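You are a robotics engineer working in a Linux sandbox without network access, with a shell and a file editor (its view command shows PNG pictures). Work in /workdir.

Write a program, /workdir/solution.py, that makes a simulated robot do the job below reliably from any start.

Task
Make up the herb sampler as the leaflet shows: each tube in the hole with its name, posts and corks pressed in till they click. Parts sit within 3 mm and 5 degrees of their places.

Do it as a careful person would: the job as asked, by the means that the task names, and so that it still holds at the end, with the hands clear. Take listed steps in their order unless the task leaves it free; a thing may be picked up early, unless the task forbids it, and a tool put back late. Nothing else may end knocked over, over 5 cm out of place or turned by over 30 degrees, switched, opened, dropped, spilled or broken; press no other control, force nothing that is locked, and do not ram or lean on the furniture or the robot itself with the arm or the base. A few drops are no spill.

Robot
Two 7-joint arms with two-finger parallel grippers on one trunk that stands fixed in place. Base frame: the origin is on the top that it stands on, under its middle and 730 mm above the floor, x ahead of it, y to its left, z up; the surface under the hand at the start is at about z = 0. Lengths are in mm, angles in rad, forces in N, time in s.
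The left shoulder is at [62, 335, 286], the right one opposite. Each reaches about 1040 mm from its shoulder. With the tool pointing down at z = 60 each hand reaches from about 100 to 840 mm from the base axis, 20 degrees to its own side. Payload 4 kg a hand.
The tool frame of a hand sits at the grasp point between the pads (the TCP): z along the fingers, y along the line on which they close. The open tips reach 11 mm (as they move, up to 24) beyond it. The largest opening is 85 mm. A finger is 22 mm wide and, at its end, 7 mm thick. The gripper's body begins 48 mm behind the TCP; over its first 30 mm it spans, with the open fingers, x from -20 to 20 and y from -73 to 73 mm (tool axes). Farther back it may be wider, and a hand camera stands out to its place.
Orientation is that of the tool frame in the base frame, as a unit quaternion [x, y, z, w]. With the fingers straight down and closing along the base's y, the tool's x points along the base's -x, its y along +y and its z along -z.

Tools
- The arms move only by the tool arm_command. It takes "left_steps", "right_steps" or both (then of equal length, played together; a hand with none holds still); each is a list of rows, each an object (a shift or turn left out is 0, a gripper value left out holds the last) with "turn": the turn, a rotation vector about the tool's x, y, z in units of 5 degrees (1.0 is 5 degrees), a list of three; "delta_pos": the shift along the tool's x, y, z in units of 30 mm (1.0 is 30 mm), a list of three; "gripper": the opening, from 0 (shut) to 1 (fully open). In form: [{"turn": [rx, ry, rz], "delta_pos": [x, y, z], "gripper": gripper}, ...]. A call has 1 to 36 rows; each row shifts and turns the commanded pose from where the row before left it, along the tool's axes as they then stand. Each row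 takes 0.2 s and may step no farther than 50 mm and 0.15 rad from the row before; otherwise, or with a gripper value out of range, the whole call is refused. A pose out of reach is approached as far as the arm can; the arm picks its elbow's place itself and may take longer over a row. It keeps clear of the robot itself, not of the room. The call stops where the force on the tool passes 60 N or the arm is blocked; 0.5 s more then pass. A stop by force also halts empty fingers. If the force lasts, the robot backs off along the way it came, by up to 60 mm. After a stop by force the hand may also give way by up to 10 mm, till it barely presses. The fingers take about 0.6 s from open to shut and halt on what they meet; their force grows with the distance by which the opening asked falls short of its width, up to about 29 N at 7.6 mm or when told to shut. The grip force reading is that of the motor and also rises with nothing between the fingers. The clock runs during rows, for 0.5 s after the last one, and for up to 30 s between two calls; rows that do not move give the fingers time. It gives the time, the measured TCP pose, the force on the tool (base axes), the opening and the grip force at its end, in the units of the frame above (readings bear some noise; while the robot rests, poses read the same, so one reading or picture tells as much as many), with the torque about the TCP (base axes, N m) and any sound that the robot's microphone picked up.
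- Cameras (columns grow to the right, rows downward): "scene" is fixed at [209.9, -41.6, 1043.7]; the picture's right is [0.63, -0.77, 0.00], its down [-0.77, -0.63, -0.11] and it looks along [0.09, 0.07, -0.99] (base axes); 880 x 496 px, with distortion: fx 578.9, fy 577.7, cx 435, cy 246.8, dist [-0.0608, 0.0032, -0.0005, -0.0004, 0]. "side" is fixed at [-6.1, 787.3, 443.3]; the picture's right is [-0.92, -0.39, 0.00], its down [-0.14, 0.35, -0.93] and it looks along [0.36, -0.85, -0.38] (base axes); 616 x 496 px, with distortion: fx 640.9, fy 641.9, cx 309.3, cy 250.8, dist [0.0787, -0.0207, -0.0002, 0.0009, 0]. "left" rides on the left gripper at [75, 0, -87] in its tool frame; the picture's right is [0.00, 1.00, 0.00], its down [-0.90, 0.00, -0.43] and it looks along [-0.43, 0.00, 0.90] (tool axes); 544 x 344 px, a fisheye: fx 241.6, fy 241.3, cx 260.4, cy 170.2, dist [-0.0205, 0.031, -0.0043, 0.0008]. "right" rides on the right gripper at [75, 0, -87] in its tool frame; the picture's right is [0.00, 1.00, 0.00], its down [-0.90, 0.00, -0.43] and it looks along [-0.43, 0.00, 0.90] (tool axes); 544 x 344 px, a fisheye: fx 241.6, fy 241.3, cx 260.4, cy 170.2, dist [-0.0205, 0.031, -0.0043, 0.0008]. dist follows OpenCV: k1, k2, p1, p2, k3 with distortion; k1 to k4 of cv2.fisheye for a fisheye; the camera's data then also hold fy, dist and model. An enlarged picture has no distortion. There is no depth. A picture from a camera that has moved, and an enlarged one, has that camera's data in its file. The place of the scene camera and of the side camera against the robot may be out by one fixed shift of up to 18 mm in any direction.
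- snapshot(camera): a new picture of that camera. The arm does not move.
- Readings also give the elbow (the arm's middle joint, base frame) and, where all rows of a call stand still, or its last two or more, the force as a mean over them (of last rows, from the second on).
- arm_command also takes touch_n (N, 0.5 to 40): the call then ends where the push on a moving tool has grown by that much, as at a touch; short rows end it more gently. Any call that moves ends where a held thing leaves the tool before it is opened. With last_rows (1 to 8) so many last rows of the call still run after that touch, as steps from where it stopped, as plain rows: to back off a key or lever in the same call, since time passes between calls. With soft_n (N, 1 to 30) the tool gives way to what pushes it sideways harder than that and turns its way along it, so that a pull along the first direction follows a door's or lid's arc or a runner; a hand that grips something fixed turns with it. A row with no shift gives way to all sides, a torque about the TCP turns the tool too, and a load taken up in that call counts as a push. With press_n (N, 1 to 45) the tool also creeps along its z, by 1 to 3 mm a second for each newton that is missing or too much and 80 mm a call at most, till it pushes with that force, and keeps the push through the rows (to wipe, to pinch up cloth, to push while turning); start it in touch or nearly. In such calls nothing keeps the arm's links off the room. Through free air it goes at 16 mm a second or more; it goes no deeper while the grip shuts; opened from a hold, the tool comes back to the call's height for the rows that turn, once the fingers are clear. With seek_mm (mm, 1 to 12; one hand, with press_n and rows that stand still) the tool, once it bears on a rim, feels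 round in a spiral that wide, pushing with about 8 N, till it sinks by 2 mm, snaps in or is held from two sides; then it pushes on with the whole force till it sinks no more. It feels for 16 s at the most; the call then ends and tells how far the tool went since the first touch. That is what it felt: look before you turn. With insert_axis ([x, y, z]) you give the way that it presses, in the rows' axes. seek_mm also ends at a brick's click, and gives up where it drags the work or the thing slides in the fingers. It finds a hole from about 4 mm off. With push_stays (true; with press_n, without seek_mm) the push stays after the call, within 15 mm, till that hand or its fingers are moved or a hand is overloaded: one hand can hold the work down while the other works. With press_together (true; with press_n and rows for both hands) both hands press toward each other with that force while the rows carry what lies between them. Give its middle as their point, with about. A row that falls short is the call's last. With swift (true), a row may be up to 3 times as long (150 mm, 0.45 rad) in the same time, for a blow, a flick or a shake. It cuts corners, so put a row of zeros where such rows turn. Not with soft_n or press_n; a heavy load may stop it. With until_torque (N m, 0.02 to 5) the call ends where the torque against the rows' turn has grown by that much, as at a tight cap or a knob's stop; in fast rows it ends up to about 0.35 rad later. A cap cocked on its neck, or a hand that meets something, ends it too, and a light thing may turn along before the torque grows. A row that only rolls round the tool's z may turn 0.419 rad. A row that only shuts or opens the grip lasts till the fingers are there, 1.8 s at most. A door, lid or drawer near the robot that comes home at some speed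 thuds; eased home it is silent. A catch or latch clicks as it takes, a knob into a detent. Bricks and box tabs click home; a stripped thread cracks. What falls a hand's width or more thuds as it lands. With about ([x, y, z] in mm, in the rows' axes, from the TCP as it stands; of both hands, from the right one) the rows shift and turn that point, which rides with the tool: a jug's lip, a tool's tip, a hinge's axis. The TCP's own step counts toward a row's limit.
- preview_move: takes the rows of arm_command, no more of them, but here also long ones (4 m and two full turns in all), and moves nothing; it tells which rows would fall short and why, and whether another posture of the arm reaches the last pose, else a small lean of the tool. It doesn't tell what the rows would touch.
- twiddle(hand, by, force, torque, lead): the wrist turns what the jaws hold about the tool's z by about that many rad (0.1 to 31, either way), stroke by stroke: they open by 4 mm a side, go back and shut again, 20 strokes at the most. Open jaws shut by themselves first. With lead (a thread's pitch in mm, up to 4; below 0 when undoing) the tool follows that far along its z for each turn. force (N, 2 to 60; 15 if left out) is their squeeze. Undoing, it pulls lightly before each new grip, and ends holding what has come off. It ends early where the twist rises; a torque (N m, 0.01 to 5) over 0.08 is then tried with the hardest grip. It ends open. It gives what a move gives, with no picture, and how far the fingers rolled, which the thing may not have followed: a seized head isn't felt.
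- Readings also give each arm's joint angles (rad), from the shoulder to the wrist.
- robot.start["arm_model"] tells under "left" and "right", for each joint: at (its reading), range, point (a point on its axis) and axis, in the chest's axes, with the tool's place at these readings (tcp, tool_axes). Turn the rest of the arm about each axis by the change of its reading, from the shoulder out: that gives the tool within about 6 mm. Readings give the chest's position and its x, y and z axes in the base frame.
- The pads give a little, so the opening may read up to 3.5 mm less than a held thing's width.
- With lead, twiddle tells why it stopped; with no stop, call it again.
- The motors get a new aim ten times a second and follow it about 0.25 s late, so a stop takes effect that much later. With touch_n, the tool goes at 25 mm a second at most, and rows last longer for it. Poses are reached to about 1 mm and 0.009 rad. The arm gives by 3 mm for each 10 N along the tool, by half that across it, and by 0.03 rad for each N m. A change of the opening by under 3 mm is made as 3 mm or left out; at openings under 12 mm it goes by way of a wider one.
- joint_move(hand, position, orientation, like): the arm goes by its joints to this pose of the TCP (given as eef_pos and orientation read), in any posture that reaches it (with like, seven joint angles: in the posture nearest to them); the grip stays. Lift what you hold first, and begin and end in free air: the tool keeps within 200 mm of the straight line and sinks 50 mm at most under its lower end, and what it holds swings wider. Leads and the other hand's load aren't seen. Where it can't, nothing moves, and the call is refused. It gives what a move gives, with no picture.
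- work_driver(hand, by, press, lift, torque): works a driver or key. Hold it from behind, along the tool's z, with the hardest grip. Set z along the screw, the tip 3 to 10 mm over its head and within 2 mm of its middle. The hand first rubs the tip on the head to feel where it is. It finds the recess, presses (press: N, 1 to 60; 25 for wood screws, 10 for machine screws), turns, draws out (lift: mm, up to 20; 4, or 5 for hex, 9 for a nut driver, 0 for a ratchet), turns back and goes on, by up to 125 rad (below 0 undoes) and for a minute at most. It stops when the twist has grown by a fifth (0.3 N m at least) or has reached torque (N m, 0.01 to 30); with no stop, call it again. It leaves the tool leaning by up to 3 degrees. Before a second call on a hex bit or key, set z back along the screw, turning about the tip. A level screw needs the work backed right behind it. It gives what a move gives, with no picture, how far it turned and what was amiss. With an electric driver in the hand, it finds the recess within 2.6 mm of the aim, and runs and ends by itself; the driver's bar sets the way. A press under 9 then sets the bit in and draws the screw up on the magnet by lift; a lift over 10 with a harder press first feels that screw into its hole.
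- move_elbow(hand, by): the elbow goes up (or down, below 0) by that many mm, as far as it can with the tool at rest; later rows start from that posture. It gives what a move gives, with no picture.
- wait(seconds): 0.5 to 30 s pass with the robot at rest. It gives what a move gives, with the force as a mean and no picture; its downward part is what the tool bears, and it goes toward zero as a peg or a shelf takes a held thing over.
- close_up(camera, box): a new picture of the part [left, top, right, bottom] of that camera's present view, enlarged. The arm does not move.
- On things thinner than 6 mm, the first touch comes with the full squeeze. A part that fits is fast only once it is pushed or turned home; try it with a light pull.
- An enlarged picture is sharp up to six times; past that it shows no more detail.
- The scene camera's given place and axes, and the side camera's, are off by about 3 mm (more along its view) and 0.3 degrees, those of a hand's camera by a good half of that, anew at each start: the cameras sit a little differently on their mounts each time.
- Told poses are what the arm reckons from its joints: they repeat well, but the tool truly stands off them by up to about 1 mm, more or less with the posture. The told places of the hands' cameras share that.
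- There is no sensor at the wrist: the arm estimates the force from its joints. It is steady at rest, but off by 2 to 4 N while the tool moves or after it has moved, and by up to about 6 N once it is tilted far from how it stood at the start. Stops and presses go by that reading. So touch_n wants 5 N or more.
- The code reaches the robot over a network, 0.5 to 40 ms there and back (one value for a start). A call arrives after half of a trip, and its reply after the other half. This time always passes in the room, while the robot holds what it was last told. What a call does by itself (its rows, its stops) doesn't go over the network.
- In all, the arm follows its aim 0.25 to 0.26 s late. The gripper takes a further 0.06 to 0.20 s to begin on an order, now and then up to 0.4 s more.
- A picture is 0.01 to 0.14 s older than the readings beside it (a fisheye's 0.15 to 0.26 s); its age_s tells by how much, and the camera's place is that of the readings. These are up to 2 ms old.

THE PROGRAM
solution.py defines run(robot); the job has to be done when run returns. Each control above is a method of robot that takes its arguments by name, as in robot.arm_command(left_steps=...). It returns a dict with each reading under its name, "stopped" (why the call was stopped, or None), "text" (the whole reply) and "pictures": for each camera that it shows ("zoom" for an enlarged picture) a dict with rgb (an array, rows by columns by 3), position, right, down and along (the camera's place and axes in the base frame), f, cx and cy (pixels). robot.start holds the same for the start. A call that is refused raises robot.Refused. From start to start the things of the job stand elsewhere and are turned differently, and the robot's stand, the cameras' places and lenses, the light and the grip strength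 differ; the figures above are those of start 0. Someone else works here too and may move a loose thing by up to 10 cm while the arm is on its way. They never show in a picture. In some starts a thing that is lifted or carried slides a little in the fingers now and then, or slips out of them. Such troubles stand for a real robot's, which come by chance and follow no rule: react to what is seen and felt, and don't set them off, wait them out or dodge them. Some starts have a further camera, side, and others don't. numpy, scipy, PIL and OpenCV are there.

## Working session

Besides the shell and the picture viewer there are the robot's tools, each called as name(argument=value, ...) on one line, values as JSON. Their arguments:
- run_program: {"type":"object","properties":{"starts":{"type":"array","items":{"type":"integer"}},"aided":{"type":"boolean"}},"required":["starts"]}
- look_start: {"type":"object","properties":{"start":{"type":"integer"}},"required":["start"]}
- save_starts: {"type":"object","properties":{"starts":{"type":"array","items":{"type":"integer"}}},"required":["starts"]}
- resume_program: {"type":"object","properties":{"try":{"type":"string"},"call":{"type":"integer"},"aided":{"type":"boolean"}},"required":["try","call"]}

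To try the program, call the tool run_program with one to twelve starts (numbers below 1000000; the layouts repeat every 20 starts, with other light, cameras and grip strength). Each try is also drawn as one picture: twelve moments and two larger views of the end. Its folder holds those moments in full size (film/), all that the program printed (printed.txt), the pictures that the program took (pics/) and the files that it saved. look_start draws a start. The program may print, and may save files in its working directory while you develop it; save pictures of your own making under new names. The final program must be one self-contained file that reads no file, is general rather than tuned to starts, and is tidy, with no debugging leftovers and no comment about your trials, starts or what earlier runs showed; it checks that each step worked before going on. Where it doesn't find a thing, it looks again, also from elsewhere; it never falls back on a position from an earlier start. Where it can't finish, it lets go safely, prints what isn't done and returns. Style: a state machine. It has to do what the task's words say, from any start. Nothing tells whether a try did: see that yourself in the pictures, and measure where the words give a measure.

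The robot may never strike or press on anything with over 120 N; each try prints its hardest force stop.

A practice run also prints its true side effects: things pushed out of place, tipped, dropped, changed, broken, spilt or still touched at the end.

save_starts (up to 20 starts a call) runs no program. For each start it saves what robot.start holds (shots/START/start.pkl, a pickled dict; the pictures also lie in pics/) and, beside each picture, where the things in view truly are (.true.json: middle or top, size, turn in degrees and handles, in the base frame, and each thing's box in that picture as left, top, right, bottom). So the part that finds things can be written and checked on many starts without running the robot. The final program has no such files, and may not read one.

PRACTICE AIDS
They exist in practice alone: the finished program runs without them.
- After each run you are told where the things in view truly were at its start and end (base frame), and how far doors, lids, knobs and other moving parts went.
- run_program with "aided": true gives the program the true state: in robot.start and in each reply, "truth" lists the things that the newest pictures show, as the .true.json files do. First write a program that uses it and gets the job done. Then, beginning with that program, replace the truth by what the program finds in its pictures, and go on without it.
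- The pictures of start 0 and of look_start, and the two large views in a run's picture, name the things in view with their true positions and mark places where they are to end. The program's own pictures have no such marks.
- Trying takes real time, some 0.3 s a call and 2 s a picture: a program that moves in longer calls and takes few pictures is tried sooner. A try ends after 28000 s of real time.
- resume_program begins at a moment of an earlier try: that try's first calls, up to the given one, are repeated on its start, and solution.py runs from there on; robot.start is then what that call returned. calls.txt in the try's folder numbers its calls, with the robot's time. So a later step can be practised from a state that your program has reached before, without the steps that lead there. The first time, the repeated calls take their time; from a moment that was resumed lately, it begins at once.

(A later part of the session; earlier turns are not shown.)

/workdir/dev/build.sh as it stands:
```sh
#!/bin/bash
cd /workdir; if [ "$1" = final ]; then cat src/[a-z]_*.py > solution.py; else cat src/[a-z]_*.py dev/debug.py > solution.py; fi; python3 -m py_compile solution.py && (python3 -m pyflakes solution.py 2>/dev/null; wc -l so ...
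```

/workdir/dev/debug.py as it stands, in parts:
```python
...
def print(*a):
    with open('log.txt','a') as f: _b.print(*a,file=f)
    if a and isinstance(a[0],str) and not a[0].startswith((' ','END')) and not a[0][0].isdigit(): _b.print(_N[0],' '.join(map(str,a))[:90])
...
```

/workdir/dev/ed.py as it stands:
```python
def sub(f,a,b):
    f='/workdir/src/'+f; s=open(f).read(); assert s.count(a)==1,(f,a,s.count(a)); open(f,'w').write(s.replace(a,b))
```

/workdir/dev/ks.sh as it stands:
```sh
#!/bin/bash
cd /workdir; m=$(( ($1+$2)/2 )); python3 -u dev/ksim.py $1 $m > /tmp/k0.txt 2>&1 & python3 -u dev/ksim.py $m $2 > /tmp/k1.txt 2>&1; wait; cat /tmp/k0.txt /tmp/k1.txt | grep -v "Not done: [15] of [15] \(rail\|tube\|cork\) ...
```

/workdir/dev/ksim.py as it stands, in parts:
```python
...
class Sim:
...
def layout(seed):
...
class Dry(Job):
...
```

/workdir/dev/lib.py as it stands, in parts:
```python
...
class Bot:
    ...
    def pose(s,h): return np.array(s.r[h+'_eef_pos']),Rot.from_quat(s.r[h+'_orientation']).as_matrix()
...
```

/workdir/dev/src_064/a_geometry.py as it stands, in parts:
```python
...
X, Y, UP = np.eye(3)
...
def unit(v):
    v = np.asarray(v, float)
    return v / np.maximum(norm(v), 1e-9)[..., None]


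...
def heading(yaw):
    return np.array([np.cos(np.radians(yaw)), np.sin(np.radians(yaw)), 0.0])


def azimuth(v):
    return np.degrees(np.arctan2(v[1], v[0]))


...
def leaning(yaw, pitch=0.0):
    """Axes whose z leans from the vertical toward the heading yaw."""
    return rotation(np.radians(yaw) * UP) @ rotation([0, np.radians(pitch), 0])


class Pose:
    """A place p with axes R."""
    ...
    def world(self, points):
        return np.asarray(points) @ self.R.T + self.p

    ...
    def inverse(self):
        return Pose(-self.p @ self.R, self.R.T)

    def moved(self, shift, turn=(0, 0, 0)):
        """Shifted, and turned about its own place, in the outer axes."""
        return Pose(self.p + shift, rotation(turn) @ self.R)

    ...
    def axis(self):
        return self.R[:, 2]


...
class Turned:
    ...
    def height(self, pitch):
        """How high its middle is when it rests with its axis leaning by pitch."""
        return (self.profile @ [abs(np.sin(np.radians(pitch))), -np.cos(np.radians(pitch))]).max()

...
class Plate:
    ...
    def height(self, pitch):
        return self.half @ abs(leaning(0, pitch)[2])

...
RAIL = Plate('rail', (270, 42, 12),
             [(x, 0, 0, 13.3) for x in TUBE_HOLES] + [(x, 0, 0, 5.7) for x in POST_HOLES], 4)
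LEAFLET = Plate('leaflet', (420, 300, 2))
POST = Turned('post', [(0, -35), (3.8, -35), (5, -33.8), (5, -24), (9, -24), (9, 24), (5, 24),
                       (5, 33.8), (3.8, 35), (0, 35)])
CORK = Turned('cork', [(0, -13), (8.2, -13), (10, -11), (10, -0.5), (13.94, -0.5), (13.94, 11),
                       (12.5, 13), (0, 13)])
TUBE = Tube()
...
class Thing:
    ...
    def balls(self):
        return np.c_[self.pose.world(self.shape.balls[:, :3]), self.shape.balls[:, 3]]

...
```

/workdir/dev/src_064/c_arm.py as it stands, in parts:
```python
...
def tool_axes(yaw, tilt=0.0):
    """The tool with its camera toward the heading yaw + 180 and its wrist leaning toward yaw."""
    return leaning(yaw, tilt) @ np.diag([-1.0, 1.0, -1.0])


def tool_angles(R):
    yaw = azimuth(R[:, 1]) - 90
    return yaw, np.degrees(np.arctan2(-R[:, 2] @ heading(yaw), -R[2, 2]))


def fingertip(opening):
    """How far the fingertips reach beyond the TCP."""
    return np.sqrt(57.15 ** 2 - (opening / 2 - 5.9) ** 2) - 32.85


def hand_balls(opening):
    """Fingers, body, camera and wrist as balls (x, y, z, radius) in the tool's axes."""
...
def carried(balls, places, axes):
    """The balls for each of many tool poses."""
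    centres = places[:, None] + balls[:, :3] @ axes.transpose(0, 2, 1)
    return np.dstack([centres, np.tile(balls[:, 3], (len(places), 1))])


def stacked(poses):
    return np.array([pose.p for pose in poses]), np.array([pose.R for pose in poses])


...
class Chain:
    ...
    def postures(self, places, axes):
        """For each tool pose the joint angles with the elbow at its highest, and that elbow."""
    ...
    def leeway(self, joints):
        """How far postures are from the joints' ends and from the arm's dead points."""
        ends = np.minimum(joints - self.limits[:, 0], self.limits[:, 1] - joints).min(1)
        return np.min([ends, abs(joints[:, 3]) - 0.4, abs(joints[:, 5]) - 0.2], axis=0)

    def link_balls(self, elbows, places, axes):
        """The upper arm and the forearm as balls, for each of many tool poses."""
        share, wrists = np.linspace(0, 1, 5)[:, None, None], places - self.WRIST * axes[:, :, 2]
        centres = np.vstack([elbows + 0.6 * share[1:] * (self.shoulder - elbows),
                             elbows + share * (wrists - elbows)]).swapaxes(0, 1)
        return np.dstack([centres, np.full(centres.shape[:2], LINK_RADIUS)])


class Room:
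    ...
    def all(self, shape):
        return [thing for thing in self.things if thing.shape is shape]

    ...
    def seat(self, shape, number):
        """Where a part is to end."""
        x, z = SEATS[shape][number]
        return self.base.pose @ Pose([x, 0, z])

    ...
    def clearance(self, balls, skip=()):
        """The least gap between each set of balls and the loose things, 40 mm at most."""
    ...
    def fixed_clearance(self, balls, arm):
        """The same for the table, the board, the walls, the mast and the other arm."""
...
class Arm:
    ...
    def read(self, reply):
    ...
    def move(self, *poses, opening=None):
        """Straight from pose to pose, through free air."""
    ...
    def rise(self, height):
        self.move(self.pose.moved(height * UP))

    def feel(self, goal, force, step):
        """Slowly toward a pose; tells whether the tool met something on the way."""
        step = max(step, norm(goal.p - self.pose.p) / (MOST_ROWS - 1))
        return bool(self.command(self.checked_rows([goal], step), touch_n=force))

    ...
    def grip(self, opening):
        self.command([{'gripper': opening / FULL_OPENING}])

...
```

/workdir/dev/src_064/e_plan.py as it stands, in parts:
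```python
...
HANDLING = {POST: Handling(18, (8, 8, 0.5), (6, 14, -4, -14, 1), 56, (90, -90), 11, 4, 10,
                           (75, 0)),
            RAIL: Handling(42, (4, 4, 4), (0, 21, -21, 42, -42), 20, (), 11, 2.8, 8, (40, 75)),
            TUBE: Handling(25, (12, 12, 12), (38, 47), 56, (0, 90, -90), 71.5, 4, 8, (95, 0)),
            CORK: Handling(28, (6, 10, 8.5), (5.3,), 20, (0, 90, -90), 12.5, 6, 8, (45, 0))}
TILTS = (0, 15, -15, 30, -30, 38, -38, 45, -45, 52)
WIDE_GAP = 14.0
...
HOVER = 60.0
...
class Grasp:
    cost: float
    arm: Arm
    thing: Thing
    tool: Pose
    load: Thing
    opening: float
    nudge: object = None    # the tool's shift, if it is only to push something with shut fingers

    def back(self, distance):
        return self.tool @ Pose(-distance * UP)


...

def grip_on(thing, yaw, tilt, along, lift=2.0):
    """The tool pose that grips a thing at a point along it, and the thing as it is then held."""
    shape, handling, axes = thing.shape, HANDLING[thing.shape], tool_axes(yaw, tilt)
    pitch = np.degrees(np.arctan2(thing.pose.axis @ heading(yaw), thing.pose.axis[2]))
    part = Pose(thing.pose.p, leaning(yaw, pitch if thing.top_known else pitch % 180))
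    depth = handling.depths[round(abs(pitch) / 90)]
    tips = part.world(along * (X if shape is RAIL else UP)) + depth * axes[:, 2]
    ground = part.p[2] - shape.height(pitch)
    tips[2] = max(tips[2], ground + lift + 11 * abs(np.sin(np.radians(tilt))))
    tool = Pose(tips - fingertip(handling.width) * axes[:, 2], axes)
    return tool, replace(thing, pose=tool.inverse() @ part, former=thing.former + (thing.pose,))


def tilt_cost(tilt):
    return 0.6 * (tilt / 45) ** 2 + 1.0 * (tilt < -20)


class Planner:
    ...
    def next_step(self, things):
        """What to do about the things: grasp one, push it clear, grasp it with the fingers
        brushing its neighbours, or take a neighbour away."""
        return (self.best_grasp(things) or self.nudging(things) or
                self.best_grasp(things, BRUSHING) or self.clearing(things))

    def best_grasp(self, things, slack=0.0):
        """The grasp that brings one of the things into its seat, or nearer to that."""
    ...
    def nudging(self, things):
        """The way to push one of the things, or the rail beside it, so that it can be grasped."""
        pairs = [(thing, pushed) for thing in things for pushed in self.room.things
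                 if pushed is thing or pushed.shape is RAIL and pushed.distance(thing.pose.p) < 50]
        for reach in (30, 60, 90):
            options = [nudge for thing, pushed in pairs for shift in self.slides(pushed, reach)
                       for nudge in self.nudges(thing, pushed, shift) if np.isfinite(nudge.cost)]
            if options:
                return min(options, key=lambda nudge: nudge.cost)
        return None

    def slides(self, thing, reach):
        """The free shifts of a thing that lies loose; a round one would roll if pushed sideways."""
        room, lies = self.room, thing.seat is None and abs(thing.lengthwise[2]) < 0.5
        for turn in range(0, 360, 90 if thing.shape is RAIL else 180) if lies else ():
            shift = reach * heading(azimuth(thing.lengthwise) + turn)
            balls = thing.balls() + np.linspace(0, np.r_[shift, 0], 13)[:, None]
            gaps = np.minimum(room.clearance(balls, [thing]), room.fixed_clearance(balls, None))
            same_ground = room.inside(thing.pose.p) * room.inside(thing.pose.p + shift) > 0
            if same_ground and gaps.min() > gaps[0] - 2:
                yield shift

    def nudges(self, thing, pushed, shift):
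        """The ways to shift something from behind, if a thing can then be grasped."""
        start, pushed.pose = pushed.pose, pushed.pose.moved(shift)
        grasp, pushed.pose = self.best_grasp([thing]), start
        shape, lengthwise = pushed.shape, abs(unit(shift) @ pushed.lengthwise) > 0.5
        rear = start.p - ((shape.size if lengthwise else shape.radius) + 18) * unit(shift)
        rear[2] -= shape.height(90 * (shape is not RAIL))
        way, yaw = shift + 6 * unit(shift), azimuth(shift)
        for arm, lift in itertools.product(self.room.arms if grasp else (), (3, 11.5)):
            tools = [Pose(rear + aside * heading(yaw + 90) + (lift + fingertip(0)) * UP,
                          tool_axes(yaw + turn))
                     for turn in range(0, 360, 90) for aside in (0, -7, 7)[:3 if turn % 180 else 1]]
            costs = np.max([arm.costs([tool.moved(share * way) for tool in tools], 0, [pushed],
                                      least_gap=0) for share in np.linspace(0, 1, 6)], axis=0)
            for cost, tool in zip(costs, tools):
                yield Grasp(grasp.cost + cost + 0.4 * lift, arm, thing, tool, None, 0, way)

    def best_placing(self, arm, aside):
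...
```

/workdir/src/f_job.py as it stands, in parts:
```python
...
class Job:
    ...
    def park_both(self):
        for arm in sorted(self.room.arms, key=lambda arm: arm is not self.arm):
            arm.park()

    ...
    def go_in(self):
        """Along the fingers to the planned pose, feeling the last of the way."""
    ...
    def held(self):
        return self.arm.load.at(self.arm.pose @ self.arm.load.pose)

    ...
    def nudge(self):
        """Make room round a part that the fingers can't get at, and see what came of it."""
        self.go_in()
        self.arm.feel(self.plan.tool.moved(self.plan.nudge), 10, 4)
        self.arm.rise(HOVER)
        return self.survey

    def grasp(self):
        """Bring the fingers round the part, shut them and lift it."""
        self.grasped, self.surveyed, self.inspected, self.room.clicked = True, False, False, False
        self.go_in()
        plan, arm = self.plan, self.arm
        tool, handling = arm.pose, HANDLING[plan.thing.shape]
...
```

View /workdir/runs/066_start1117/film.png

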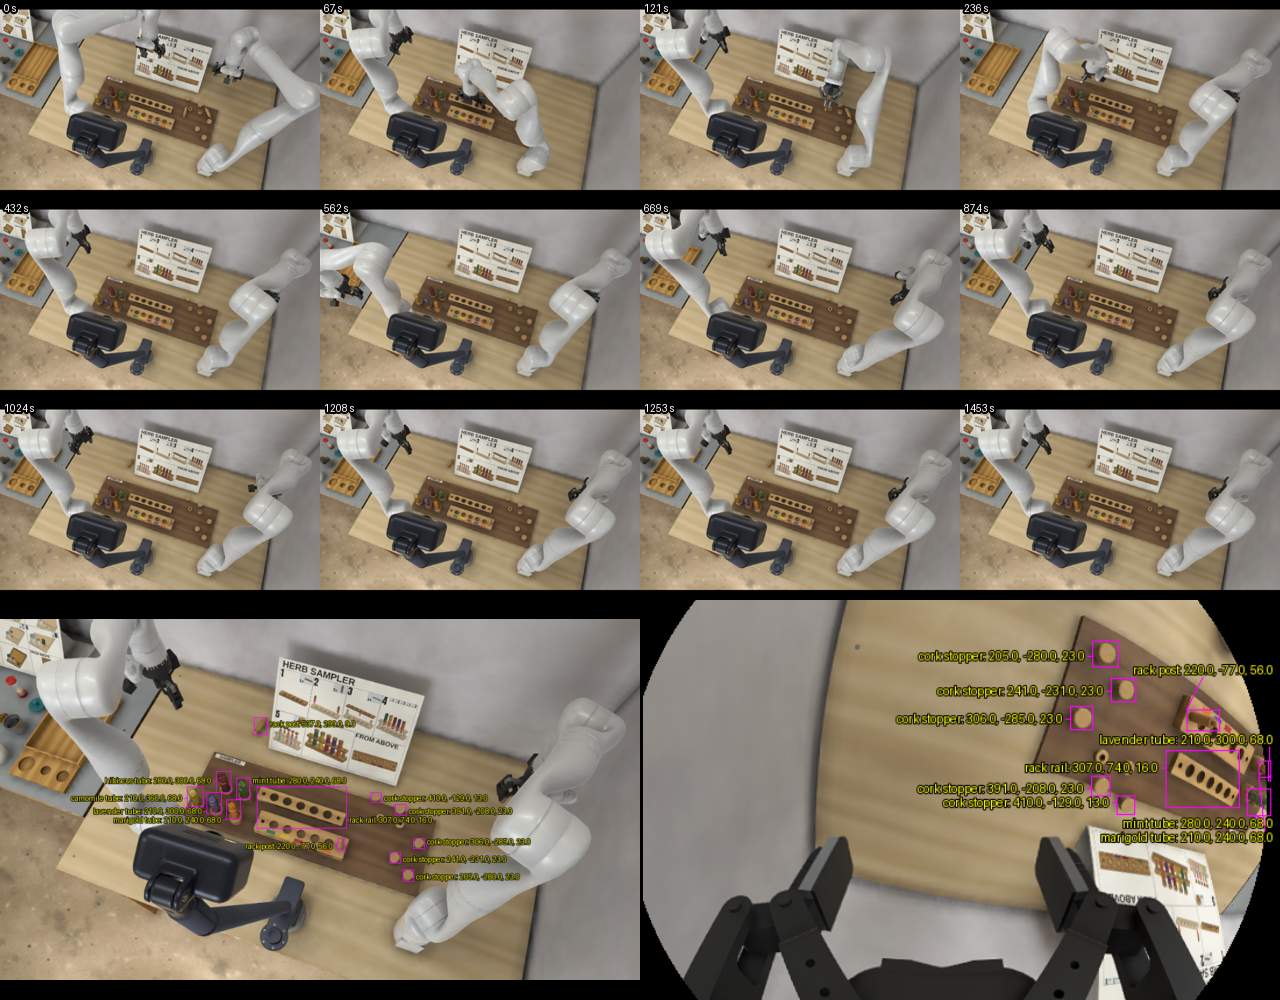

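```bash
cd /workdir; cat > /tmp/e1.py <<'EOF'
exec(open('dev/ed.py').read())
sub('e_plan.py','''    nudge: object = None    # the tool's shift, if it is only to push something with shut fingers
''','''    nudge: object = None    # the tool's shift, if it is only to push or drag something aside
''')
sub('e_plan.py','''def grip_on(thing, yaw, tilt, along, lift=2.0):
    """The tool pose that grips a thing at a point along it, and the thing as it is then held."""
    shape, handling, axes = thing.shape, HANDLING[thing.shape], tool_axes(yaw, tilt)
    pitch = np.degrees(np.arctan2(thing.pose.axis @ heading(yaw), thing.pose.axis[2]))
    part = Pose(thing.pose.p, leaning(yaw, pitch if thing.top_known else pitch % 180))
    depth = handling.depths[round(abs(pitch) / 90)]
    tips = part.world(along * (X if shape is RAIL else UP)) + depth * axes[:, 2]
    ground = part.p[2] - shape.height(pitch)
    tips[2] = max(tips[2], ground + lift + 11 * abs(np.sin(np.radians(tilt))))
    tool = Pose(tips - fingertip(handling.width) * axes[:, 2], axes)
    return tool, replace(thing, pose=tool.inverse() @ part, former=thing.former + (thing.pose,))


def tilt_cost(tilt):
    return 0.6 * (tilt / 45) ** 2 + 1.0 * (tilt < -20)
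''','''def tool_at(point, yaw, tilt, width, depth, floor):
    """The tool pose whose fingertips go past a point by a depth, but stay above a floor."""
    axes = tool_axes(yaw, tilt)
    tips = point + depth * axes[:, 2]
    tips[2] = max(tips[2], floor + 11 * abs(np.sin(np.radians(tilt))))
    return Pose(tips - fingertip(width) * axes[:, 2], axes)


def grip_on(thing, yaw, tilt, along, lift=2.0):
    """The tool pose that grips a thing at a point along it, and the thing as it is then held."""
    shape, handling = thing.shape, HANDLING[thing.shape]
    pitch = np.degrees(np.arctan2(thing.pose.axis @ heading(yaw), thing.pose.axis[2]))
    part = Pose(thing.pose.p, leaning(yaw, pitch if thing.top_known else pitch % 180))
    tool = tool_at(part.world(along * (X if shape is RAIL else UP)), yaw, tilt, handling.width,
                   handling.depths[round(abs(pitch) / 90)], part.p[2] - shape.height(pitch) + lift)
    return tool, replace(thing, pose=tool.inverse() @ part, former=thing.former + (thing.pose,))


def tilt_cost(tilt):
    return 0.6 * (tilt / 45) ** 2 + 1.0 * (tilt < -20)


def pushes(thing, yaw, reach):
    """The poses from which shut fingers push a lying thing toward a heading, and their costs."""
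    rear = thing.pose.p - (reach + 18) * heading(yaw)
    ground = rear[2] - thing.shape.height(90 * (thing.shape is not RAIL))
    rear[2] = ground
    for lift, turn in itertools.product((3, 11.5), range(0, 360, 90)):
        for aside in (0, -7, 7) if turn % 180 else (0,):
            point = rear + aside * heading(yaw + 90)
            yield tool_at(point, yaw + turn, 0, 0, 0, ground + lift), 0.4 * lift


def drags(thing, yaw):
    """The poses that hold a lying thing by its ends to draw it sideways, and their costs."""
    shape = thing.shape
    floor = thing.pose.p[2] - shape.height(90) + 2
    for turn, tilt, aside in itertools.product((0, 180), TILTS, (0, 4)):
        point = thing.pose.p + aside * heading(yaw)
        yield (tool_at(point, yaw + turn, tilt, 2 * shape.top, 7, floor),
               tilt_cost(tilt) + 0.3 * aside)
''')
sub('e_plan.py','''        """What to do about the things: grasp one, push it clear, grasp it with the fingers
''','''        """What to do about the things: grasp one, shift it clear, grasp it with the fingers
''')
sub('e_plan.py','''        """The way to push one of the things, or the rail beside it, so that it can be grasped."""
''','''        """The way to shift one of the things, or the rail beside it, so that it can be grasped."""
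''')
sub('e_plan.py','''        """The free shifts of a thing that lies loose; a round one would roll if pushed sideways."""
        room, lies = self.room, thing.seat is None and abs(thing.lengthwise[2]) < 0.5
        for turn in range(0, 360, 90 if thing.shape is RAIL else 180) if lies else ():
''','''        """The free shifts of a thing that lies loose; a tube is only shifted lengthwise."""
        room, lies = self.room, thing.seat is None and abs(thing.lengthwise[2]) < 0.5
        for turn in range(0, 360, 180 if thing.shape is TUBE else 90) if lies else ():
''')
sub('e_plan.py','''        """The ways to shift something from behind, if a thing can then be grasped."""
        start, pushed.pose = pushed.pose, pushed.pose.moved(shift)
        grasp, pushed.pose = self.best_grasp([thing]), start
        shape, lengthwise = pushed.shape, abs(unit(shift) @ pushed.lengthwise) > 0.5
        rear = start.p - ((shape.size if lengthwise else shape.radius) + 18) * unit(shift)
        rear[2] -= shape.height(90 * (shape is not RAIL))
        way, yaw = shift + 6 * unit(shift), azimuth(shift)
        for arm, lift in itertools.product(self.room.arms if grasp else (), (3, 11.5)):
            tools = [Pose(rear + aside * heading(yaw + 90) + (lift + fingertip(0)) * UP,
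                          tool_axes(yaw + turn))
                     for turn in range(0, 360, 90) for aside in (0, -7, 7)[:3 if turn % 180 else 1]]
            costs = np.max([arm.costs([tool.moved(share * way) for tool in tools], 0, [pushed],
                                      least_gap=0) for share in np.linspace(0, 1, 6)], axis=0)
            for cost, tool in zip(costs, tools):
                yield Grasp(grasp.cost + cost + 0.4 * lift, arm, thing, tool, None, 0, way)
''','''        """The ways to shift something, if a thing can then be grasped. What would roll off from
        a push is dragged."""
        start, pushed.pose = pushed.pose, pushed.pose.moved(shift)
        grasp, pushed.pose = self.best_grasp([thing]), start
        shape, yaw = pushed.shape, azimuth(shift)
        lengthwise = abs(unit(shift) @ pushed.lengthwise) > 0.5
        if lengthwise or shape is RAIL:
            tools, extras = zip(*pushes(pushed, yaw, shape.size if lengthwise else shape.radius))
            way, opening = shift + 6 * unit(shift), 0
        else:
            tools, extras = zip(*drags(pushed, yaw))
            way, opening = shift, 2 * shape.top + WIDE_GAP
        for arm in self.room.arms if grasp else ():
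            costs = np.max([arm.costs([tool.moved(share * way) for tool in tools], opening,
                                      [pushed], HOVER, least_gap=0)
                            for share in np.linspace(0, 1, 6)], axis=0)
            for cost, tool in zip(costs + extras, tools):
                yield Grasp(grasp.cost + cost, arm, thing, tool, None, opening, way)
''')
sub('f_job.py','''        self.go_in()
        self.arm.feel(self.plan.tool.moved(self.plan.nudge), 10, 4)
        self.arm.rise(HOVER)
        return self.survey
''','''        self.go_in()
        plan, arm = self.plan, self.arm
        if plan.opening:
            arm.grip(0)
        arm.feel(plan.tool.moved(plan.nudge), 10, 4)
        if plan.opening:
            arm.grip(plan.opening)
        arm.move(arm.pose @ Pose(-HOVER * UP))
        return self.survey
''')
EOF
python3 /tmp/e1.py; awk 'length>100' src/*.py
cat > /tmp/map1.py <<'EOF'
import sys; A=sys.argv[1:]; sys.argv=['x']
__name__='m'
exec(open('/workdir/dev/ksim.py').read())
R=Sim(S); J=R.job=Dry(R); J.lay,J.rng=layout(17); r=J.lay; J.park_both(); J.room.board,J.room.base,J.room.things=r.board,r.base,r.things
room=J.room; L=room.all(LEAFLET)[0]; print('leaflet',L.pose.p.round(),L.pose.world([[210,150,0],[210,-150,0],[-210,150,0],[-210,-150,0]]).round(),'board',room.board.pose.p)
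shape={'post':POST,'cork':CORK}[A[0]]; t=room.all(shape)[0]
if shape is CORK:
    for i,tb in enumerate(room.all(TUBE)): tb.seat=i; tb.done=True; tb.pose=room.seat(TUBE,i)
for az in map(int,A[1].split(',')):
  print('az',az,'   y from 400 down to 200 step 20')
  for x in range(640,439,-40):
    row=''
    for y in range(400,199,-20):
        t.pose=Pose([x,y,shape.height(90)],leaning(az,90))
        if min(room.clearance(t.balls()[None],[t])[0],40)<0: row+=' #'; continue
        p=J.planner.next_step([t])
        row+=' .' if p is None else ' G' if p.nudge is None else ' d' if p.opening else ' p'
    print(x,row,flush=True)
EOF
(timeout 550 python3 /tmp/map1.py post 0,45 > /tmp/m0.txt 2>&1 &) ; timeout 550 python3 /tmp/map1.py post 90,135 > /tmp/m1.txt 2>&1; sleep 5; cat /tmp/m0.txt /tmp/m1.txt
```

```text
leaflet [542.  35. 133.] [[ 472.  245.    1.]
 [ 612.  245.  265.]
 [ 472. -175.    1.]
 [ 612. -175.  265.]] board [280.  40.   5.]
az 0    y from 400 down to 200 step 20
640  G . . . . . . . . . .
600  G G G G G . . . . . .
560  G G G G G d d d d . .
520  G G G G G d d d . . .
480  G G G G G G G d # # #
440  G G G G G G G G # # #
az 45    y from 400 down to 200 step 20
640  G G d d d d d d d . .
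leaflet [542.  35. 133.] [[ 472.  245.    1.]
 [ 612.  245.  265.]
 [ 472. -175.    1.]
 [ 612. -175.  265.]] board [280.  40.   5.]
az 90    y from 400 down to 200 step 20
640  . . . . . . . . . . .
600  . . . . . . . . . . .
560  G G G G G G G G G G G
520  G G G G G G G G G G .
480  G G G G G G G # # # #
440  G G G G G G G G G G G
az 135    y from 400 down to 200 step 20
640  G G G G G G G G G G .
600  G G G G G G G G G . .
```

```bash
cd /workdir; cat /tmp/m0.txt | tail -5; cat > /tmp/dbg1.py <<'EOF'
import sys; A=sys.argv[1:]; sys.argv=['x']
__name__='m'
exec(open('/workdir/dev/ksim.py').read())
R=Sim(S); J=R.job=Dry(R); J.lay,J.rng=layout(17); r=J.lay; J.park_both(); J.room.board,J.room.base,J.room.things=r.board,r.base,r.things
room=J.room; t=room.all(POST)[0]; P=J.planner
t.pose=Pose([600,340,9],leaning(90,90))
t0=time.time(); print(P.best_grasp([t]),time.time()-t0)
for reach in (30,60,90):
  for sh in P.slides(t,reach):
    t0=time.time(); n=list(P.nudges(t,t,sh)); print(reach,sh.round(),len(n),min([x.cost for x in n]+[np.inf]),round(time.time()-t0,1))
arm=room.arms[0]
for tool,c in drags(t,180):
    pl,ax=stacked([tool]); j,e=arm.chain.postures(pl,ax); links=arm.chain.link_balls(e,pl,ax); hand=carried(hand_balls(84),pl,ax); over=carried(hand_balls(84),(pl-60*ax[:,:,2])*[1,1,0]+[0,0,300],ax)
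    print(np.round(tool_angles(tool.R)),tool.p.round(),'lee %.2f'%arm.chain.leeway(j)[0],'links %.0f %.0f'%(room.fixed_clearance(links,arm)[0],room.clearance(links,[t])[0]),'hand %.1f %.1f'%(room.fixed_clearance(hand,arm)[0],room.clearance(hand,[t])[0]),'over %.0f'%room.fixed_clearance(over,arm)[0],arm.costs([tool],84,[t],HOVER,least_gap=0))
EOF
python3 /tmp/dbg1.py
```

```text
520  G G G G G d d d . . .
480  G G G G G G G d # # #
440  G G G G G G G G # # #
az 45    y from 400 down to 200 step 20
640  G G d d d d d d d . .
None 1.151620626449585
30 [ 0. 30.  0.] 0 inf 1.1
30 [-30.   0.   0.] 80 inf 1.2
30 [ -0. -30.   0.] 0 inf 1.2
30 [30. -0.  0.] 0 inf 1.1
60 [ 0. 60.  0.] 0 inf 1.1
60 [-60.   0.   0.] 80 inf 1.3
60 [ -0. -60.   0.] 0 inf 1.4
60 [60. -0.  0.] 0 inf 1.0
90 [ 0. 90.  0.] 0 inf 1.0
90 [-90.   0.   0.] 80 inf 1.3
90 [ -0. -90.   0.] 0 inf 1.2
[-180.    0.] [600. 340.  18.] lee 0.56 links 10 34 hand -18.0 40.0 over -18 [inf]
[-180.    0.] [596. 340.  18.] lee 0.55 links 14 34 hand -14.0 40.0 over -14 [inf]
[-180.   15.] [598. 340.  21.] lee 0.09 links 93 40 hand 6.3 39.9 over 29 [inf]
[-180.   15.] [594. 340.  21.] lee 0.08 links 97 40 hand 6.3 39.2 over 33 [inf]
[-180.  -15.] [602. 340.  21.] lee 0.73 links -73 40 hand -43.5 40.0 over -59 [inf]
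[-180.  -15.] [598. 340.  21.] lee 0.75 links -69 40 hand -39.5 40.0 over -55 [inf]
[-180.   30.] [595. 340.  22.] lee -0.05 links 169 40 hand 6.1 33.3 over 78 [inf]
[-180.   30.] [591. 340.  22.] lee -0.06 links 173 40 hand 6.1 31.3 over 82 [inf]
[-180.  -30.] [605. 340.  22.] lee 0.23 links -149 40 hand -117.7 40.0 over -148 [inf]
[-180.  -30.] [601. 340.  22.] lee 0.27 links -145 40 hand -113.7 40.0 over -144 [inf]
[-180.   38.] [594. 340.  22.] lee -0.08 links 176 40 hand 5.9 29.8 over 103 [inf]
[-180.   38.] [590. 340.  22.] lee -0.08 links 176 40 hand 5.9 28.1 over 107 [inf]
[-180.  -38.] [606. 340.  22.] lee -0.40 links -186 16 hand -154.6 40.0 over -192 [inf]
[-180.  -38.] [602. 340.  22.] lee -0.23 links -182 18 hand -150.6 40.0 over -188 [inf]
[-180.   45.] [593. 340.  21.] lee -0.09 links 150 40 hand 5.5 27.9 over 123 [inf]
[-180.   45.] [589. 340.  21.] lee -0.09 links 150 40 hand 5.5 26.4 over 127 [inf]
[-180.  -45.] [607. 340.  21.] lee -0.40 links -215 18 hand -183.8 40.0 over -226 [inf]
[-180.  -45.] [603. 340.  21.] lee -0.40 links -211 18 hand -179.8 40.0 over -222 [inf]
[-180.   52.] [593. 340.  21.] lee -0.08 links 121 29 hand 5.0 26.7 over 129 [inf]
[-180.   52.] [589. 340.  21.] lee -0.08 links 121 27 hand 5.0 25.4 over 133 [inf]
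[-0.  0.] [600. 340.  18.] lee -0.07 links 10 34 hand 5.9 40.0 over 42 [inf]
[-0.  0.] [596. 340.  18.] lee -0.07 links 14 34 hand 5.9 40.0 over 46 [inf]
[-0. 15.] [602. 340.  21.] lee -0.07 links -73 40 hand -40.7 40.0 over -56 [inf]
[-0. 15.] [598. 340.  21.] lee -0.07 links -69 40 hand -36.7 39.7 over -52 [inf]
[ -0. -15.] [598. 340.  21.] lee -0.05 links 93 40 hand 6.3 40.0 over 89 [inf]
[ -0. -15.] [594. 340.  21.] lee -0.05 links 97 40 hand 6.3 40.0 over 93 [inf]
[-0. 30.] [605. 340.  22.] lee -0.07 links -149 40 hand -117.7 40.0 over -148 [inf]
[-0. 30.] [601. 340.  22.] lee -0.07 links -145 40 hand -113.7 40.0 over -144 [inf]
[ -0. -30.] [595. 340.  22.] lee -0.03 links 169 40 hand 6.1 33.3 over 109 [inf]
[ -0. -30.] [591. 340.  22.] lee -0.03 links 173 40 hand 6.1 31.3 over 113 [inf]
[-0. 38.] [606. 340.  22.] lee -0.40 links -186 16 hand -154.6 40.0 over -192 [inf]
[-0. 38.] [602. 340.  22.] lee -0.23 links -182 18 hand -150.6 40.0 over -188 [inf]
[ -0. -38.] [594. 340.  22.] lee -0.05 links 176 40 hand 5.9 29.8 over 117 [inf]
[ -0. -38.] [590. 340.  22.] lee -0.05 links 176 40 hand 5.9 28.1 over 121 [inf]
[-0. 45.] [607. 340.  21.] lee -0.40 links -215 18 hand -183.8 40.0 over -226 [inf]
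[-0. 45.] [603. 340.  21.] lee -0.40 links -211 18 hand -179.8 40.0 over -222 [inf]
[ -0. -45.] [593. 340.  21.] lee -0.06 links 150 40 hand 5.5 27.9 over 123 [inf]
[ -0. -45.] [589. 340.  21.] lee -0.06 links 150 40 hand 5.5 26.4 over 127 [inf]
[-0. 52.] [607. 340.  21.] lee -0.40 links -241 14 hand -209.6 40.0 over -257 [inf]
[-0. 52.] [603. 340.  21.] lee -0.40 links -237 14 hand -205.6 40.0 over -253 [inf]
```

```bash
cd /workdir; dev/build.sh final; dev/ks.sh 20 28 | tail -20
```

```text
2105 solution.py
== 20 troubles 0 mir 0 aside 7 jm 1 t 636 cpu 102 maxcost 21 worst 37 left [430. 298.  79.] [-240.  -45.] [367
== 21 troubles 0 mir 0 aside 2 jm 1 t 448 cpu 58 maxcost 25 worst 40 left [380. 460. 260.] [60. -0.] [118. 347
== 22 troubles 0 mir 0 aside 3 jm 1 t 479 cpu 63 maxcost 21 worst 33 right [371.  34.  38.] [-30.  45.] [ 387.
== 23 troubles 0 mir 0 aside 3 jm 1 t 511 cpu 66 maxcost 21 worst 35 left [334. -11. 102.] [15. 52.] [384. 182
== 24 troubles 0 mir 0 aside 4 jm 1 t 511 cpu 71 maxcost 22 worst 40 left [380. 460. 260.] [60. -0.] [118. 347
== 25 troubles 0 mir 0 aside 5 jm 1 t 500 cpu 73 maxcost 22 worst 32 left [371. -14.  38.] [30. 45.] [392. 190
== 26 troubles 0 mir 0 aside 7 jm 1 t 635 cpu 91 maxcost 26 worst 33 right [288. -83.  72.] [-195.  -52.] [ 40
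== 27 troubles 0 mir 0 aside 5 jm 1 t 545 cpu 88 maxcost 22 worst 32 right [289. -78.  62.] [-180.  -52.] [ 39
```

run_program(starts=[1117])

```text
start 1117: the program ran to its end; ended at 900 s after 711 calls; force stops 0; side effects: none; picture: runs/067_start1117/film.png
truly, at the start (base frame, mm): rack rail middle [307.0, 74.0, 16.0], turned -90.0 degrees; mint tube middle [280.0, 240.0, 68.0], turned -120.0 degrees; camomile tube middle [210.0, 360.0, 68.0], turned -105.0 degrees; hibiscus tube middle [280.0, 300.0, 68.0], turned -90.0 degrees; lavender tube middle [210.0, 300.0, 68.0], turned -75.0 degrees; marigold tube middle [210.0, 240.0, 68.0], turned -60.0 degrees; rack post middle [323.0, -138.0, 19.0], turned 93.0 degrees; rack post middle [359.0, -267.0, 19.0], turned 129.0 degrees; cork stopper middle [391.0, -208.0, 23.0], turned -17.0 degrees; cork stopper middle [306.0, -285.0, 23.0], turned 151.0 degrees; cork stopper middle [205.0, -280.0, 23.0], turned -90.0 degrees; cork stopper middle [410.0, -129.0, 13.0], turned -101.0 degrees; cork stopper middle [241.0, -231.0, 23.0], turned -135.0 degrees; herb sampler leaflet middle [568.0, 35.0, 133.0], turned -90.0 degrees; sampler board middle [280.0, 40.0, 19.0], turned -90.0 degrees; rack base middle [220.0, 40.0, 21.0], turned -90.0 degrees
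truly, at the end (base frame, mm): rack rail middle [221.0, 39.0, 86.0], turned -90.0 degrees; mint tube middle [222.0, 123.0, 78.0], turned -151.0 degrees; camomile tube middle [222.0, 81.0, 78.0], turned 164.0 degrees; hibiscus tube middle [221.0, 39.0, 78.0], turned -121.0 degrees; lavender tube middle [220.0, -3.0, 78.0], turned -47.0 degrees; marigold tube middle [221.0, -44.0, 78.0], turned 15.0 degrees; rack post middle [220.0, -78.0, 56.0], turned 40.0 degrees; rack post middle [222.0, 158.0, 56.0], turned 14.0 degrees; cork stopper middle [221.0, -44.0, 136.0], turned 26.0 degrees; cork stopper middle [220.0, -3.0, 136.0], turned -135.0 degrees; cork stopper middle [222.0, 123.0, 136.0], turned 151.0 degrees; cork stopper middle [221.0, 39.0, 136.0], turned 156.0 degrees; cork stopper middle [222.0, 81.0, 136.0], turned 133.0 degrees
```

```bash
cd /workdir; cat runs/067_start1117/printed.txt; ls runs/067_start1117/film; cat dev/debug.py; cat dev/inject.py; cat dev/rp.py | head -30
```

```text
00_0s.png
01_32s.png
02_66s.png
03_93s.png
04_146s.png
05_213s.png
06_294s.png
07_409s.png
08_565s.png
09_670s.png
10_783s.png
11_900s.png


# ======== development only
import time as _time, traceback as _tb, pickle as _pk
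import builtins as _b
def print(*a):
    with open('log.txt','a') as f: _b.print(*a,file=f)
    if a and isinstance(a[0],str) and not a[0].startswith((' ','END')) and not a[0][0].isdigit(): _b.print(_N[0],' '.join(map(str,a))[:90])
np.set_printoptions(precision=2,suppress=True,linewidth=200)
def _d(t):
    if t is None: return 'None'
    a=t.pose.axis; return '%s %s tilt %.1f az %.0f sc %.2f'%(t.shape.name,t.pose.p.round(1),np.degrees(np.arccos(np.clip(a[2],-1,1))),azimuth(a if isinstance(t.shape,Turned) else t.pose.R[:,0]),t.score)
def _p(p): return '%s (%.0f,%.0f)'%(p.p.round(1),*tool_angles(p.R))
_N=[0]; _T=[0.]; _K=[0]
class _Spy:
    def __init__(s,r): s._r=r; s.start=r.start; s.Refused=r.Refused
    def __getattr__(s,n):
        f=getattr(s._r,n)
        def g(**k):
            _N[0]+=1
            try: r=f(**k)
            except s._r.Refused as e: print('      refused',n,str(e)[:150]); raise
            _T[0]=r.get('t',_T[0])
            if n in('joint_move',): print('      ',n)
            if r.get('stopped') and 'as much as was asked' not in r['stopped']: print('      STOP',r['stopped'][:200])
            for l in r.get('text','').splitlines():
                if n not in('preview_move','snapshot','close_up') and not l.startswith(('t:','stopped','left_','right_','chest','left joints','right joints','hardest press','stops so far')) and not(n=='move_elbow' and 'out of reach' in l) and not l.startswith(('zzz',)): print('      ',l[:90])
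            if 'left_elbow' in r:
                with open('arms.txt','a') as fh: _b.print(_N[0],n,len(k.get('left_steps',k.get('right_steps',[]))),*[x for h in('left','right') for q in('_eef_pos','_orientation','_elbow','_joint angles') for x in r[h+q]],file=fh)
            if 'touch_n' in k: print('       F',r['left_ft_force' if 'left_steps' in k else 'right_ft_force'])
            return r
        return g
def _shot(view,things,tag):
    im=np.ascontiguousarray(view.rgb[:,:,::-1]).copy()
    for t in things:
        P,T,w=t.outline(view.pose.p,max(1.5,t.shape.size/30)); ok=view.shows(P)
        for u in view.project(P[ok]): cv2.circle(im,(int(u[0]*16),int(u[1]*16)),14,(255,0,0),-1,cv2.LINE_AA,4)
    _K[0]+=1; cv2.putText(im,'%d %s %s'%(_N[0],tag,' '.join('%.2f'%t.score for t in things[:3])),(4,18),0,.6,(0,255,0),2)
    cv2.imwrite('v%03d_%s.jpg'%(_K[0],tag),im)
def _ser(t): return t and dict(shape=t.shape.name,p=t.pose.p,R=t.pose.R,score=t.score,hues=t.hues,herb=t.herb,top_known=t.top_known,seat=t.seat,done=t.done)
def _dump(job,view,tag,**k):
    pal={n:(p.wood,p.labels) for n,p in job.palettes.items()}
    pic=dict(view.picture); pic['rgb']=cv2.imencode('.png',view.rgb)[1]
    _pk.dump(dict(picture=pic,pose=(view.pose.p,view.pose.R),blockers=view.blockers,things=[_ser(t) for t in job.room.things],board=_ser(job.room.board),pal=pal,arm=job.arm.name,tool=(job.arm.pose.p,job.arm.pose.R),call=_N[0],**k),open('d%03d_%s.pkl'%(_K[0],tag),'wb'))
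def _wrap(cls,name,after=None,before=None):
    f=getattr(cls,name)
    def g(self,*a,**k):
        if before: before(self,*a,**k)
        try: r=f(self,*a,**k)
        except Exception as e:
            if not isinstance(e,Trouble) and 'Refused' not in type(e).__name__: print(' '+_tb.format_exc()); print('BUG',repr(e)[:80])
            raise
        if after: after(self,r,*a,**k)
        return r
    g.__name__=name; setattr(cls,name,g)
for _n in 'set_up survey calibrate choose search approach nudge grasp straighten carry set_down insert press inspect recover finish'.split():
    if hasattr(Job,_n): _wrap(Job,_n,before=lambda s,n=_n:print('%d t%.0f c%.0f %s'%(_N[0],_T[0],_time.process_time(),n.upper())))
_V=[None]
_wrap(Arm,'look',after=lambda s,r,*a,**k:_V.__setitem__(0,r))
_wrap(Job,'take_stock',after=lambda s,r,v,*a:([print('   ',_d(t),np.sqrt(t.hues).round() if t.shape is TUBE else '') for t in s.room.things if t.shape in SEATS and t.seat is None],_shot(v,[t for t in s.room.things],'stock'),_dump(s,v,'stock',args=a)))
_wrap(Job,'calibrate',after=lambda s,r:print('    fix',[a.mount_error.p for a in s.room.arms],_d(s.room.base),_d(s.room.board)))
_wrap(Planner,'best_grasp',after=lambda s,r,*a:print('    plan',r and '%.1f %s %s open %.0f %s herb %s'%(r.cost,r.arm.name,_p(r.tool),r.opening,_d(r.thing),r.thing.herb)))
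_wrap(Planner,'best_placing',after=lambda s,r,a,*_:print('    placing',r and '%.1f seat %s %s'%(r.cost,r.seat,_p(r.target@a.load.pose.inverse()))))
_wrap(Job,'recognise',after=lambda s,r,v,t:(print('    seen',_d(r),'moved',(r.pose.p-t.pose.p).round(1),np.sqrt(r.hues).round() if r.shape is TUBE else ''),_shot(v,[r],'seen'),_dump(s,v,'seen',index=s.room.things.index(t),result=_ser(r))))
_L=[None]
_wrap(Job,'measure_load',before=lambda s:_L.__setitem__(0,s.arm.load),after=lambda s,r:(print('    load w%.1f'%s.arm.opening,(s.arm.load.pose.p-_L[0].pose.p).round(2),np.degrees(rotation_vector(s.arm.load.pose.R@_L[0].pose.R.T)).round(1),'sc %.2f'%s.arm.load.score,'KEPT' if s.arm.load is _L[0] else ''),_shot(_V[0],[s.held()],'load'),_dump(s,_V[0],'load',before=_ser(_L[0]),result=_ser(s.arm.load))))
_rs=rack_seen
def rack_seen(view,room,reach,others=(),change=Pose()):
    r=_rs(view,room,reach,others,change)
    if others: print('    rack',(r.pose.p-room.base.pose.p).round(2),'%.2f deg sc %.2f'%(r.pose.apart(room.base.pose)[1],r.score)); _shot(view,[r],'rack')
    return r
_fit=fit; _F=[None]
def fit(*a,**k): _F[0]=_fit(*a,**k); return _F[0]
_wrap(Job,'tube_mouth',after=lambda s,r,n:(print('    mouth',(r-s.room.seat(TUBE,n).world(TUBE.top*UP)).round(2),'sc %.2f'%_F[0].score),_shot(_V[0],[_F[0]],'mouth'),_dump(s,_V[0],'mouth',result=_ser(_F[0]),held=_ser(s.held()))))
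_B=[None]
_wrap(Arm,'feel',before=lambda s,g,*a:_B.__setitem__(0,s.pose.p-g.p),after=lambda s,r,g,f,st:print('    feel %dN from %s to %s %s'%(f,_B[0].round(2),(s.pose.p-g.p).round(2),'TOUCH' if r else '')))
def _seat(s,r,sh,n):
    if not _F[0]: return
    t=next((t for t in s.room.all(sh) if t.seat==n),None)
    print('    seat',n,sh.name,t and ('%.2f'%t.score,t.done,t.herb,(t.pose.p-s.room.seat(sh,n).p).round(1))); _shot(_V[0],[t or _F[0]],'seat'); _dump(s,_V[0],'seat',result=_ser(t),shape=sh.name,number=n)
_wrap(Job,'check_seat',before=lambda s,*a:_F.__setitem__(0,None),after=_seat)
MOST_TROUBLES=7
def run(robot):
    try: Job(_Spy(robot)).run()
    except Exception as e: print(' '+_tb.format_exc()); print('CRASH',repr(e)[:100])
    print('END calls',_N[0],'t',_T[0])
_wrap(Planner,'nudging',after=lambda s,r,*a:print('    dragplan',r and '%.1f %s %s %s by %s'%(r.cost,r.arm.name,_p(r.tool),_d(r.thing),r.nudge)))

# ---- fault injection
_RNG=[None]; _TODO={}; _ARM=[None]
_carry=Job.carry
def carry(s):
    if _RNG[0] is None:
        _RNG[0]=np.random.default_rng(int(s.robot.start['pictures']['scene']['rgb'].sum()))
        _TODO.update({sh:int(_RNG[0].integers(0,n)) for sh,n in INJECT})
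    sh=s.arm.load.shape
    if sh in _TODO:
        _TODO[sh]-=1
        if _TODO[sh]==-1: _ARM[0]=_RNG[0].uniform(.05,1)
    return _carry(s)
Job.carry=carry
_follow=Arm.follow
def follow(s,path,opening=None):
    if _ARM[0] is not None and s.load and len(path)>2:
        k=max(1,int(_ARM[0]*len(path))); _ARM[0]=None
        rows=s.rows(in_steps([s.pose]+path))[:36]; k=max(0,min(k,len(rows))-4); rows[k]['gripper']=(s.opening+12)/85; lost,s.load=s.load,None
        s.command(rows[:k+5]); print('INJECT drop',lost.shape.name,(s.pose@lost.pose).p.round()); s.grip(0)
        raise Dropped(lost.at(s.pose@lost.pose))
    return _follow(s,path,opening)
Arm.follow=follow
MOST_TROUBLES=14
exec(open('/workdir/dev/dv.py').read())
SH={s.name:s for s in(BOARD,BASE,RAIL,LEAFLET,POST,CORK,TUBE,CUP,RING)}
def th(d): return d and Thing(SH[d['shape']],Pose(d['p'],d['R']),d['score'],d['hues'],d['herb'],d['top_known'],d['seat'],d['done'])
class D:
    def __init__(s,f):
        s.f=f.split('runs/')[-1]; s.d=d=pickle.load(open(f,'rb')); s.tool=Pose(*d['tool']); s._v=None
        s.room=Room(); s.room.things=[th(t) for t in d['things']]; s.room.board=th(d['board']); s.room.base=s.room.things[0]
        s.result=th(d.get('result')); s.pal={}
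        for n,(w,l) in d['pal'].items(): p=Palette.__new__(Palette); p.wood,p.labels=w,l; s.pal[n]=p
    @property
    def view(s):
        if s._v is None:
            p=dict(s.d['picture']); p['rgb']=cv2.imdecode(p['rgb'],1); s._v=View(p,Pose(),s.d['blockers']); s._v.pose=Pose(*s.d['pose'])
        return s._v
def dumps(runs,tag):
    for f in sorted(glob.glob(f'/workdir/runs/{runs}/d*_{tag}.pkl')): yield D(f)
```

View /workdir/runs/067_start1117/film.png

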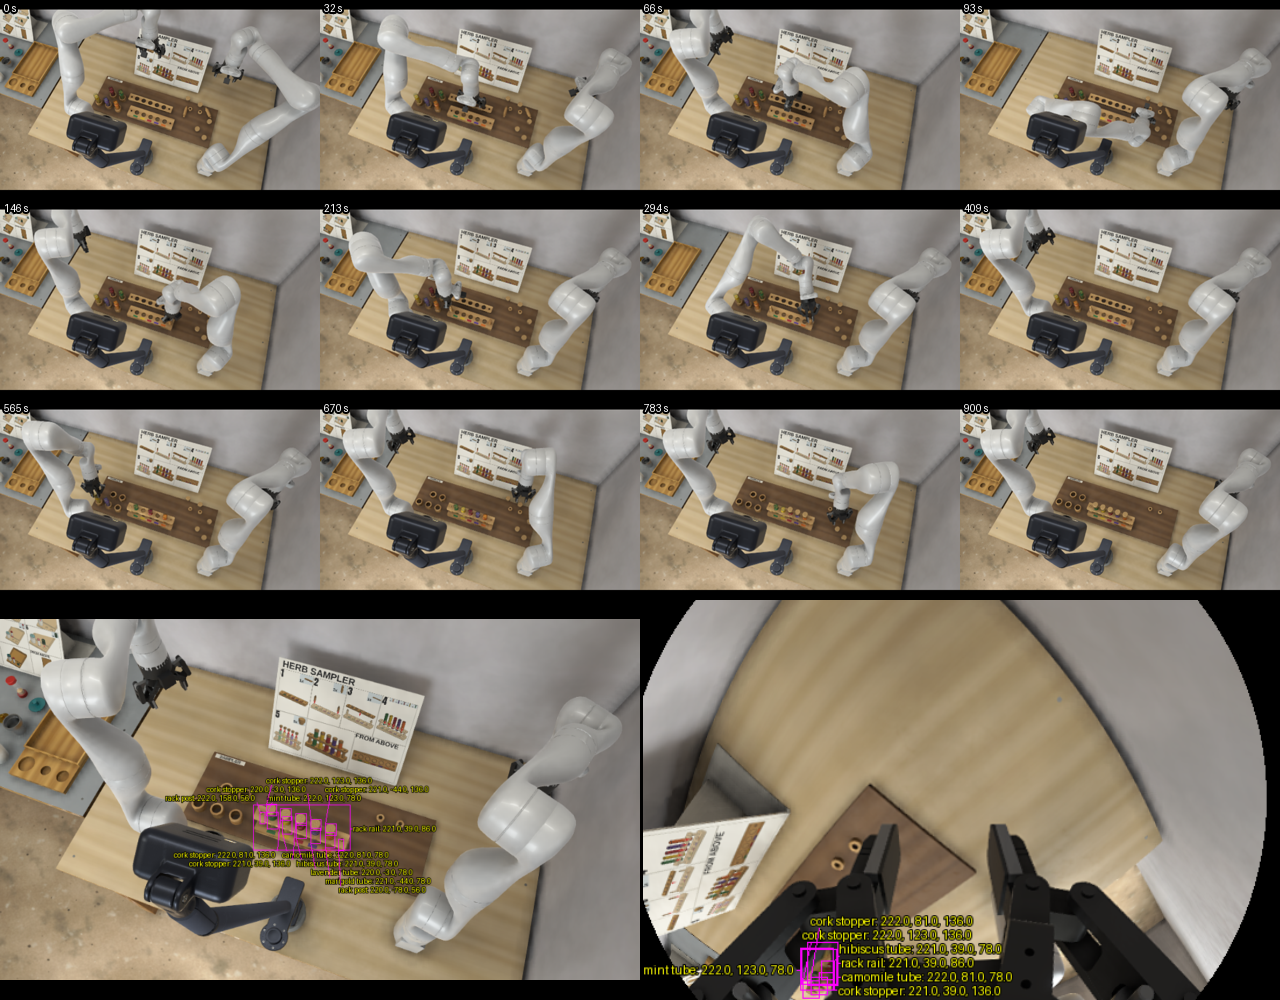

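```bash
cd /workdir; ls dev; grep -n "snapshot" runs/066_start1117/calls.txt | head -20; grep -l "start.pkl" dev/*.py
```

```text
alias.py
alias2.py
arms.py
build.sh
collect.py
collect2.py
cover.py
debug.py
dv.py
e1.py
e2.py
ed.py
far.py
final_041.py
final_058.py
final_061.py
final_064.py
finger.py
inject.py
inject2.py
inject3.py
inject_rail.py
kin.py
ks.sh
ksim.py
l11.py
lane.py
last.sh
lib.py
loads.py
meas.py
mir.py
mirr.py
mkset.py
model.py
plc.py
pokes.py
rp.py
seen.pkl
set0.pkl
set1.pkl
setup.py
slant.py
slides.py
slips.py
src_041
src_051
src_058
src_061
src_064
t1.py
t10.py
t11.py
t12.py
t13.py
t14.py
t15.py
t16.py
t17.py
t18.py
t2.py
t3.py
t4.py
t5.py
t6.py
t7.py
t8.py
t9.py
tools.py
vv.sh
wedge.py
10:10 11.4 s snapshot
11:11 14.6 s snapshot
38:38 44.5 s snapshot
60:60 68.3 s snapshot
281:281 380.5 s snapshot
303:303 407.1 s snapshot
316:316 431.6 s snapshot
329:329 456.6 s snapshot
342:342 481.6 s snapshot
467:467 621.8 s snapshot
480:480 645.8 s snapshot
493:493 669.1 s snapshot
506:506 692.1 s snapshot
663:663 874.3 s snapshot
676:676 897.1 s snapshot
689:689 919.8 s snapshot
702:702 942.4 s snapshot
715:715 964.9 s snapshot
762:762 1024.0 s snapshot
887:887 1164.1 s snapshot
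dev/ksim.py
dev/plc.py
dev/t11.py
dev/t12.py
dev/t2.py
```

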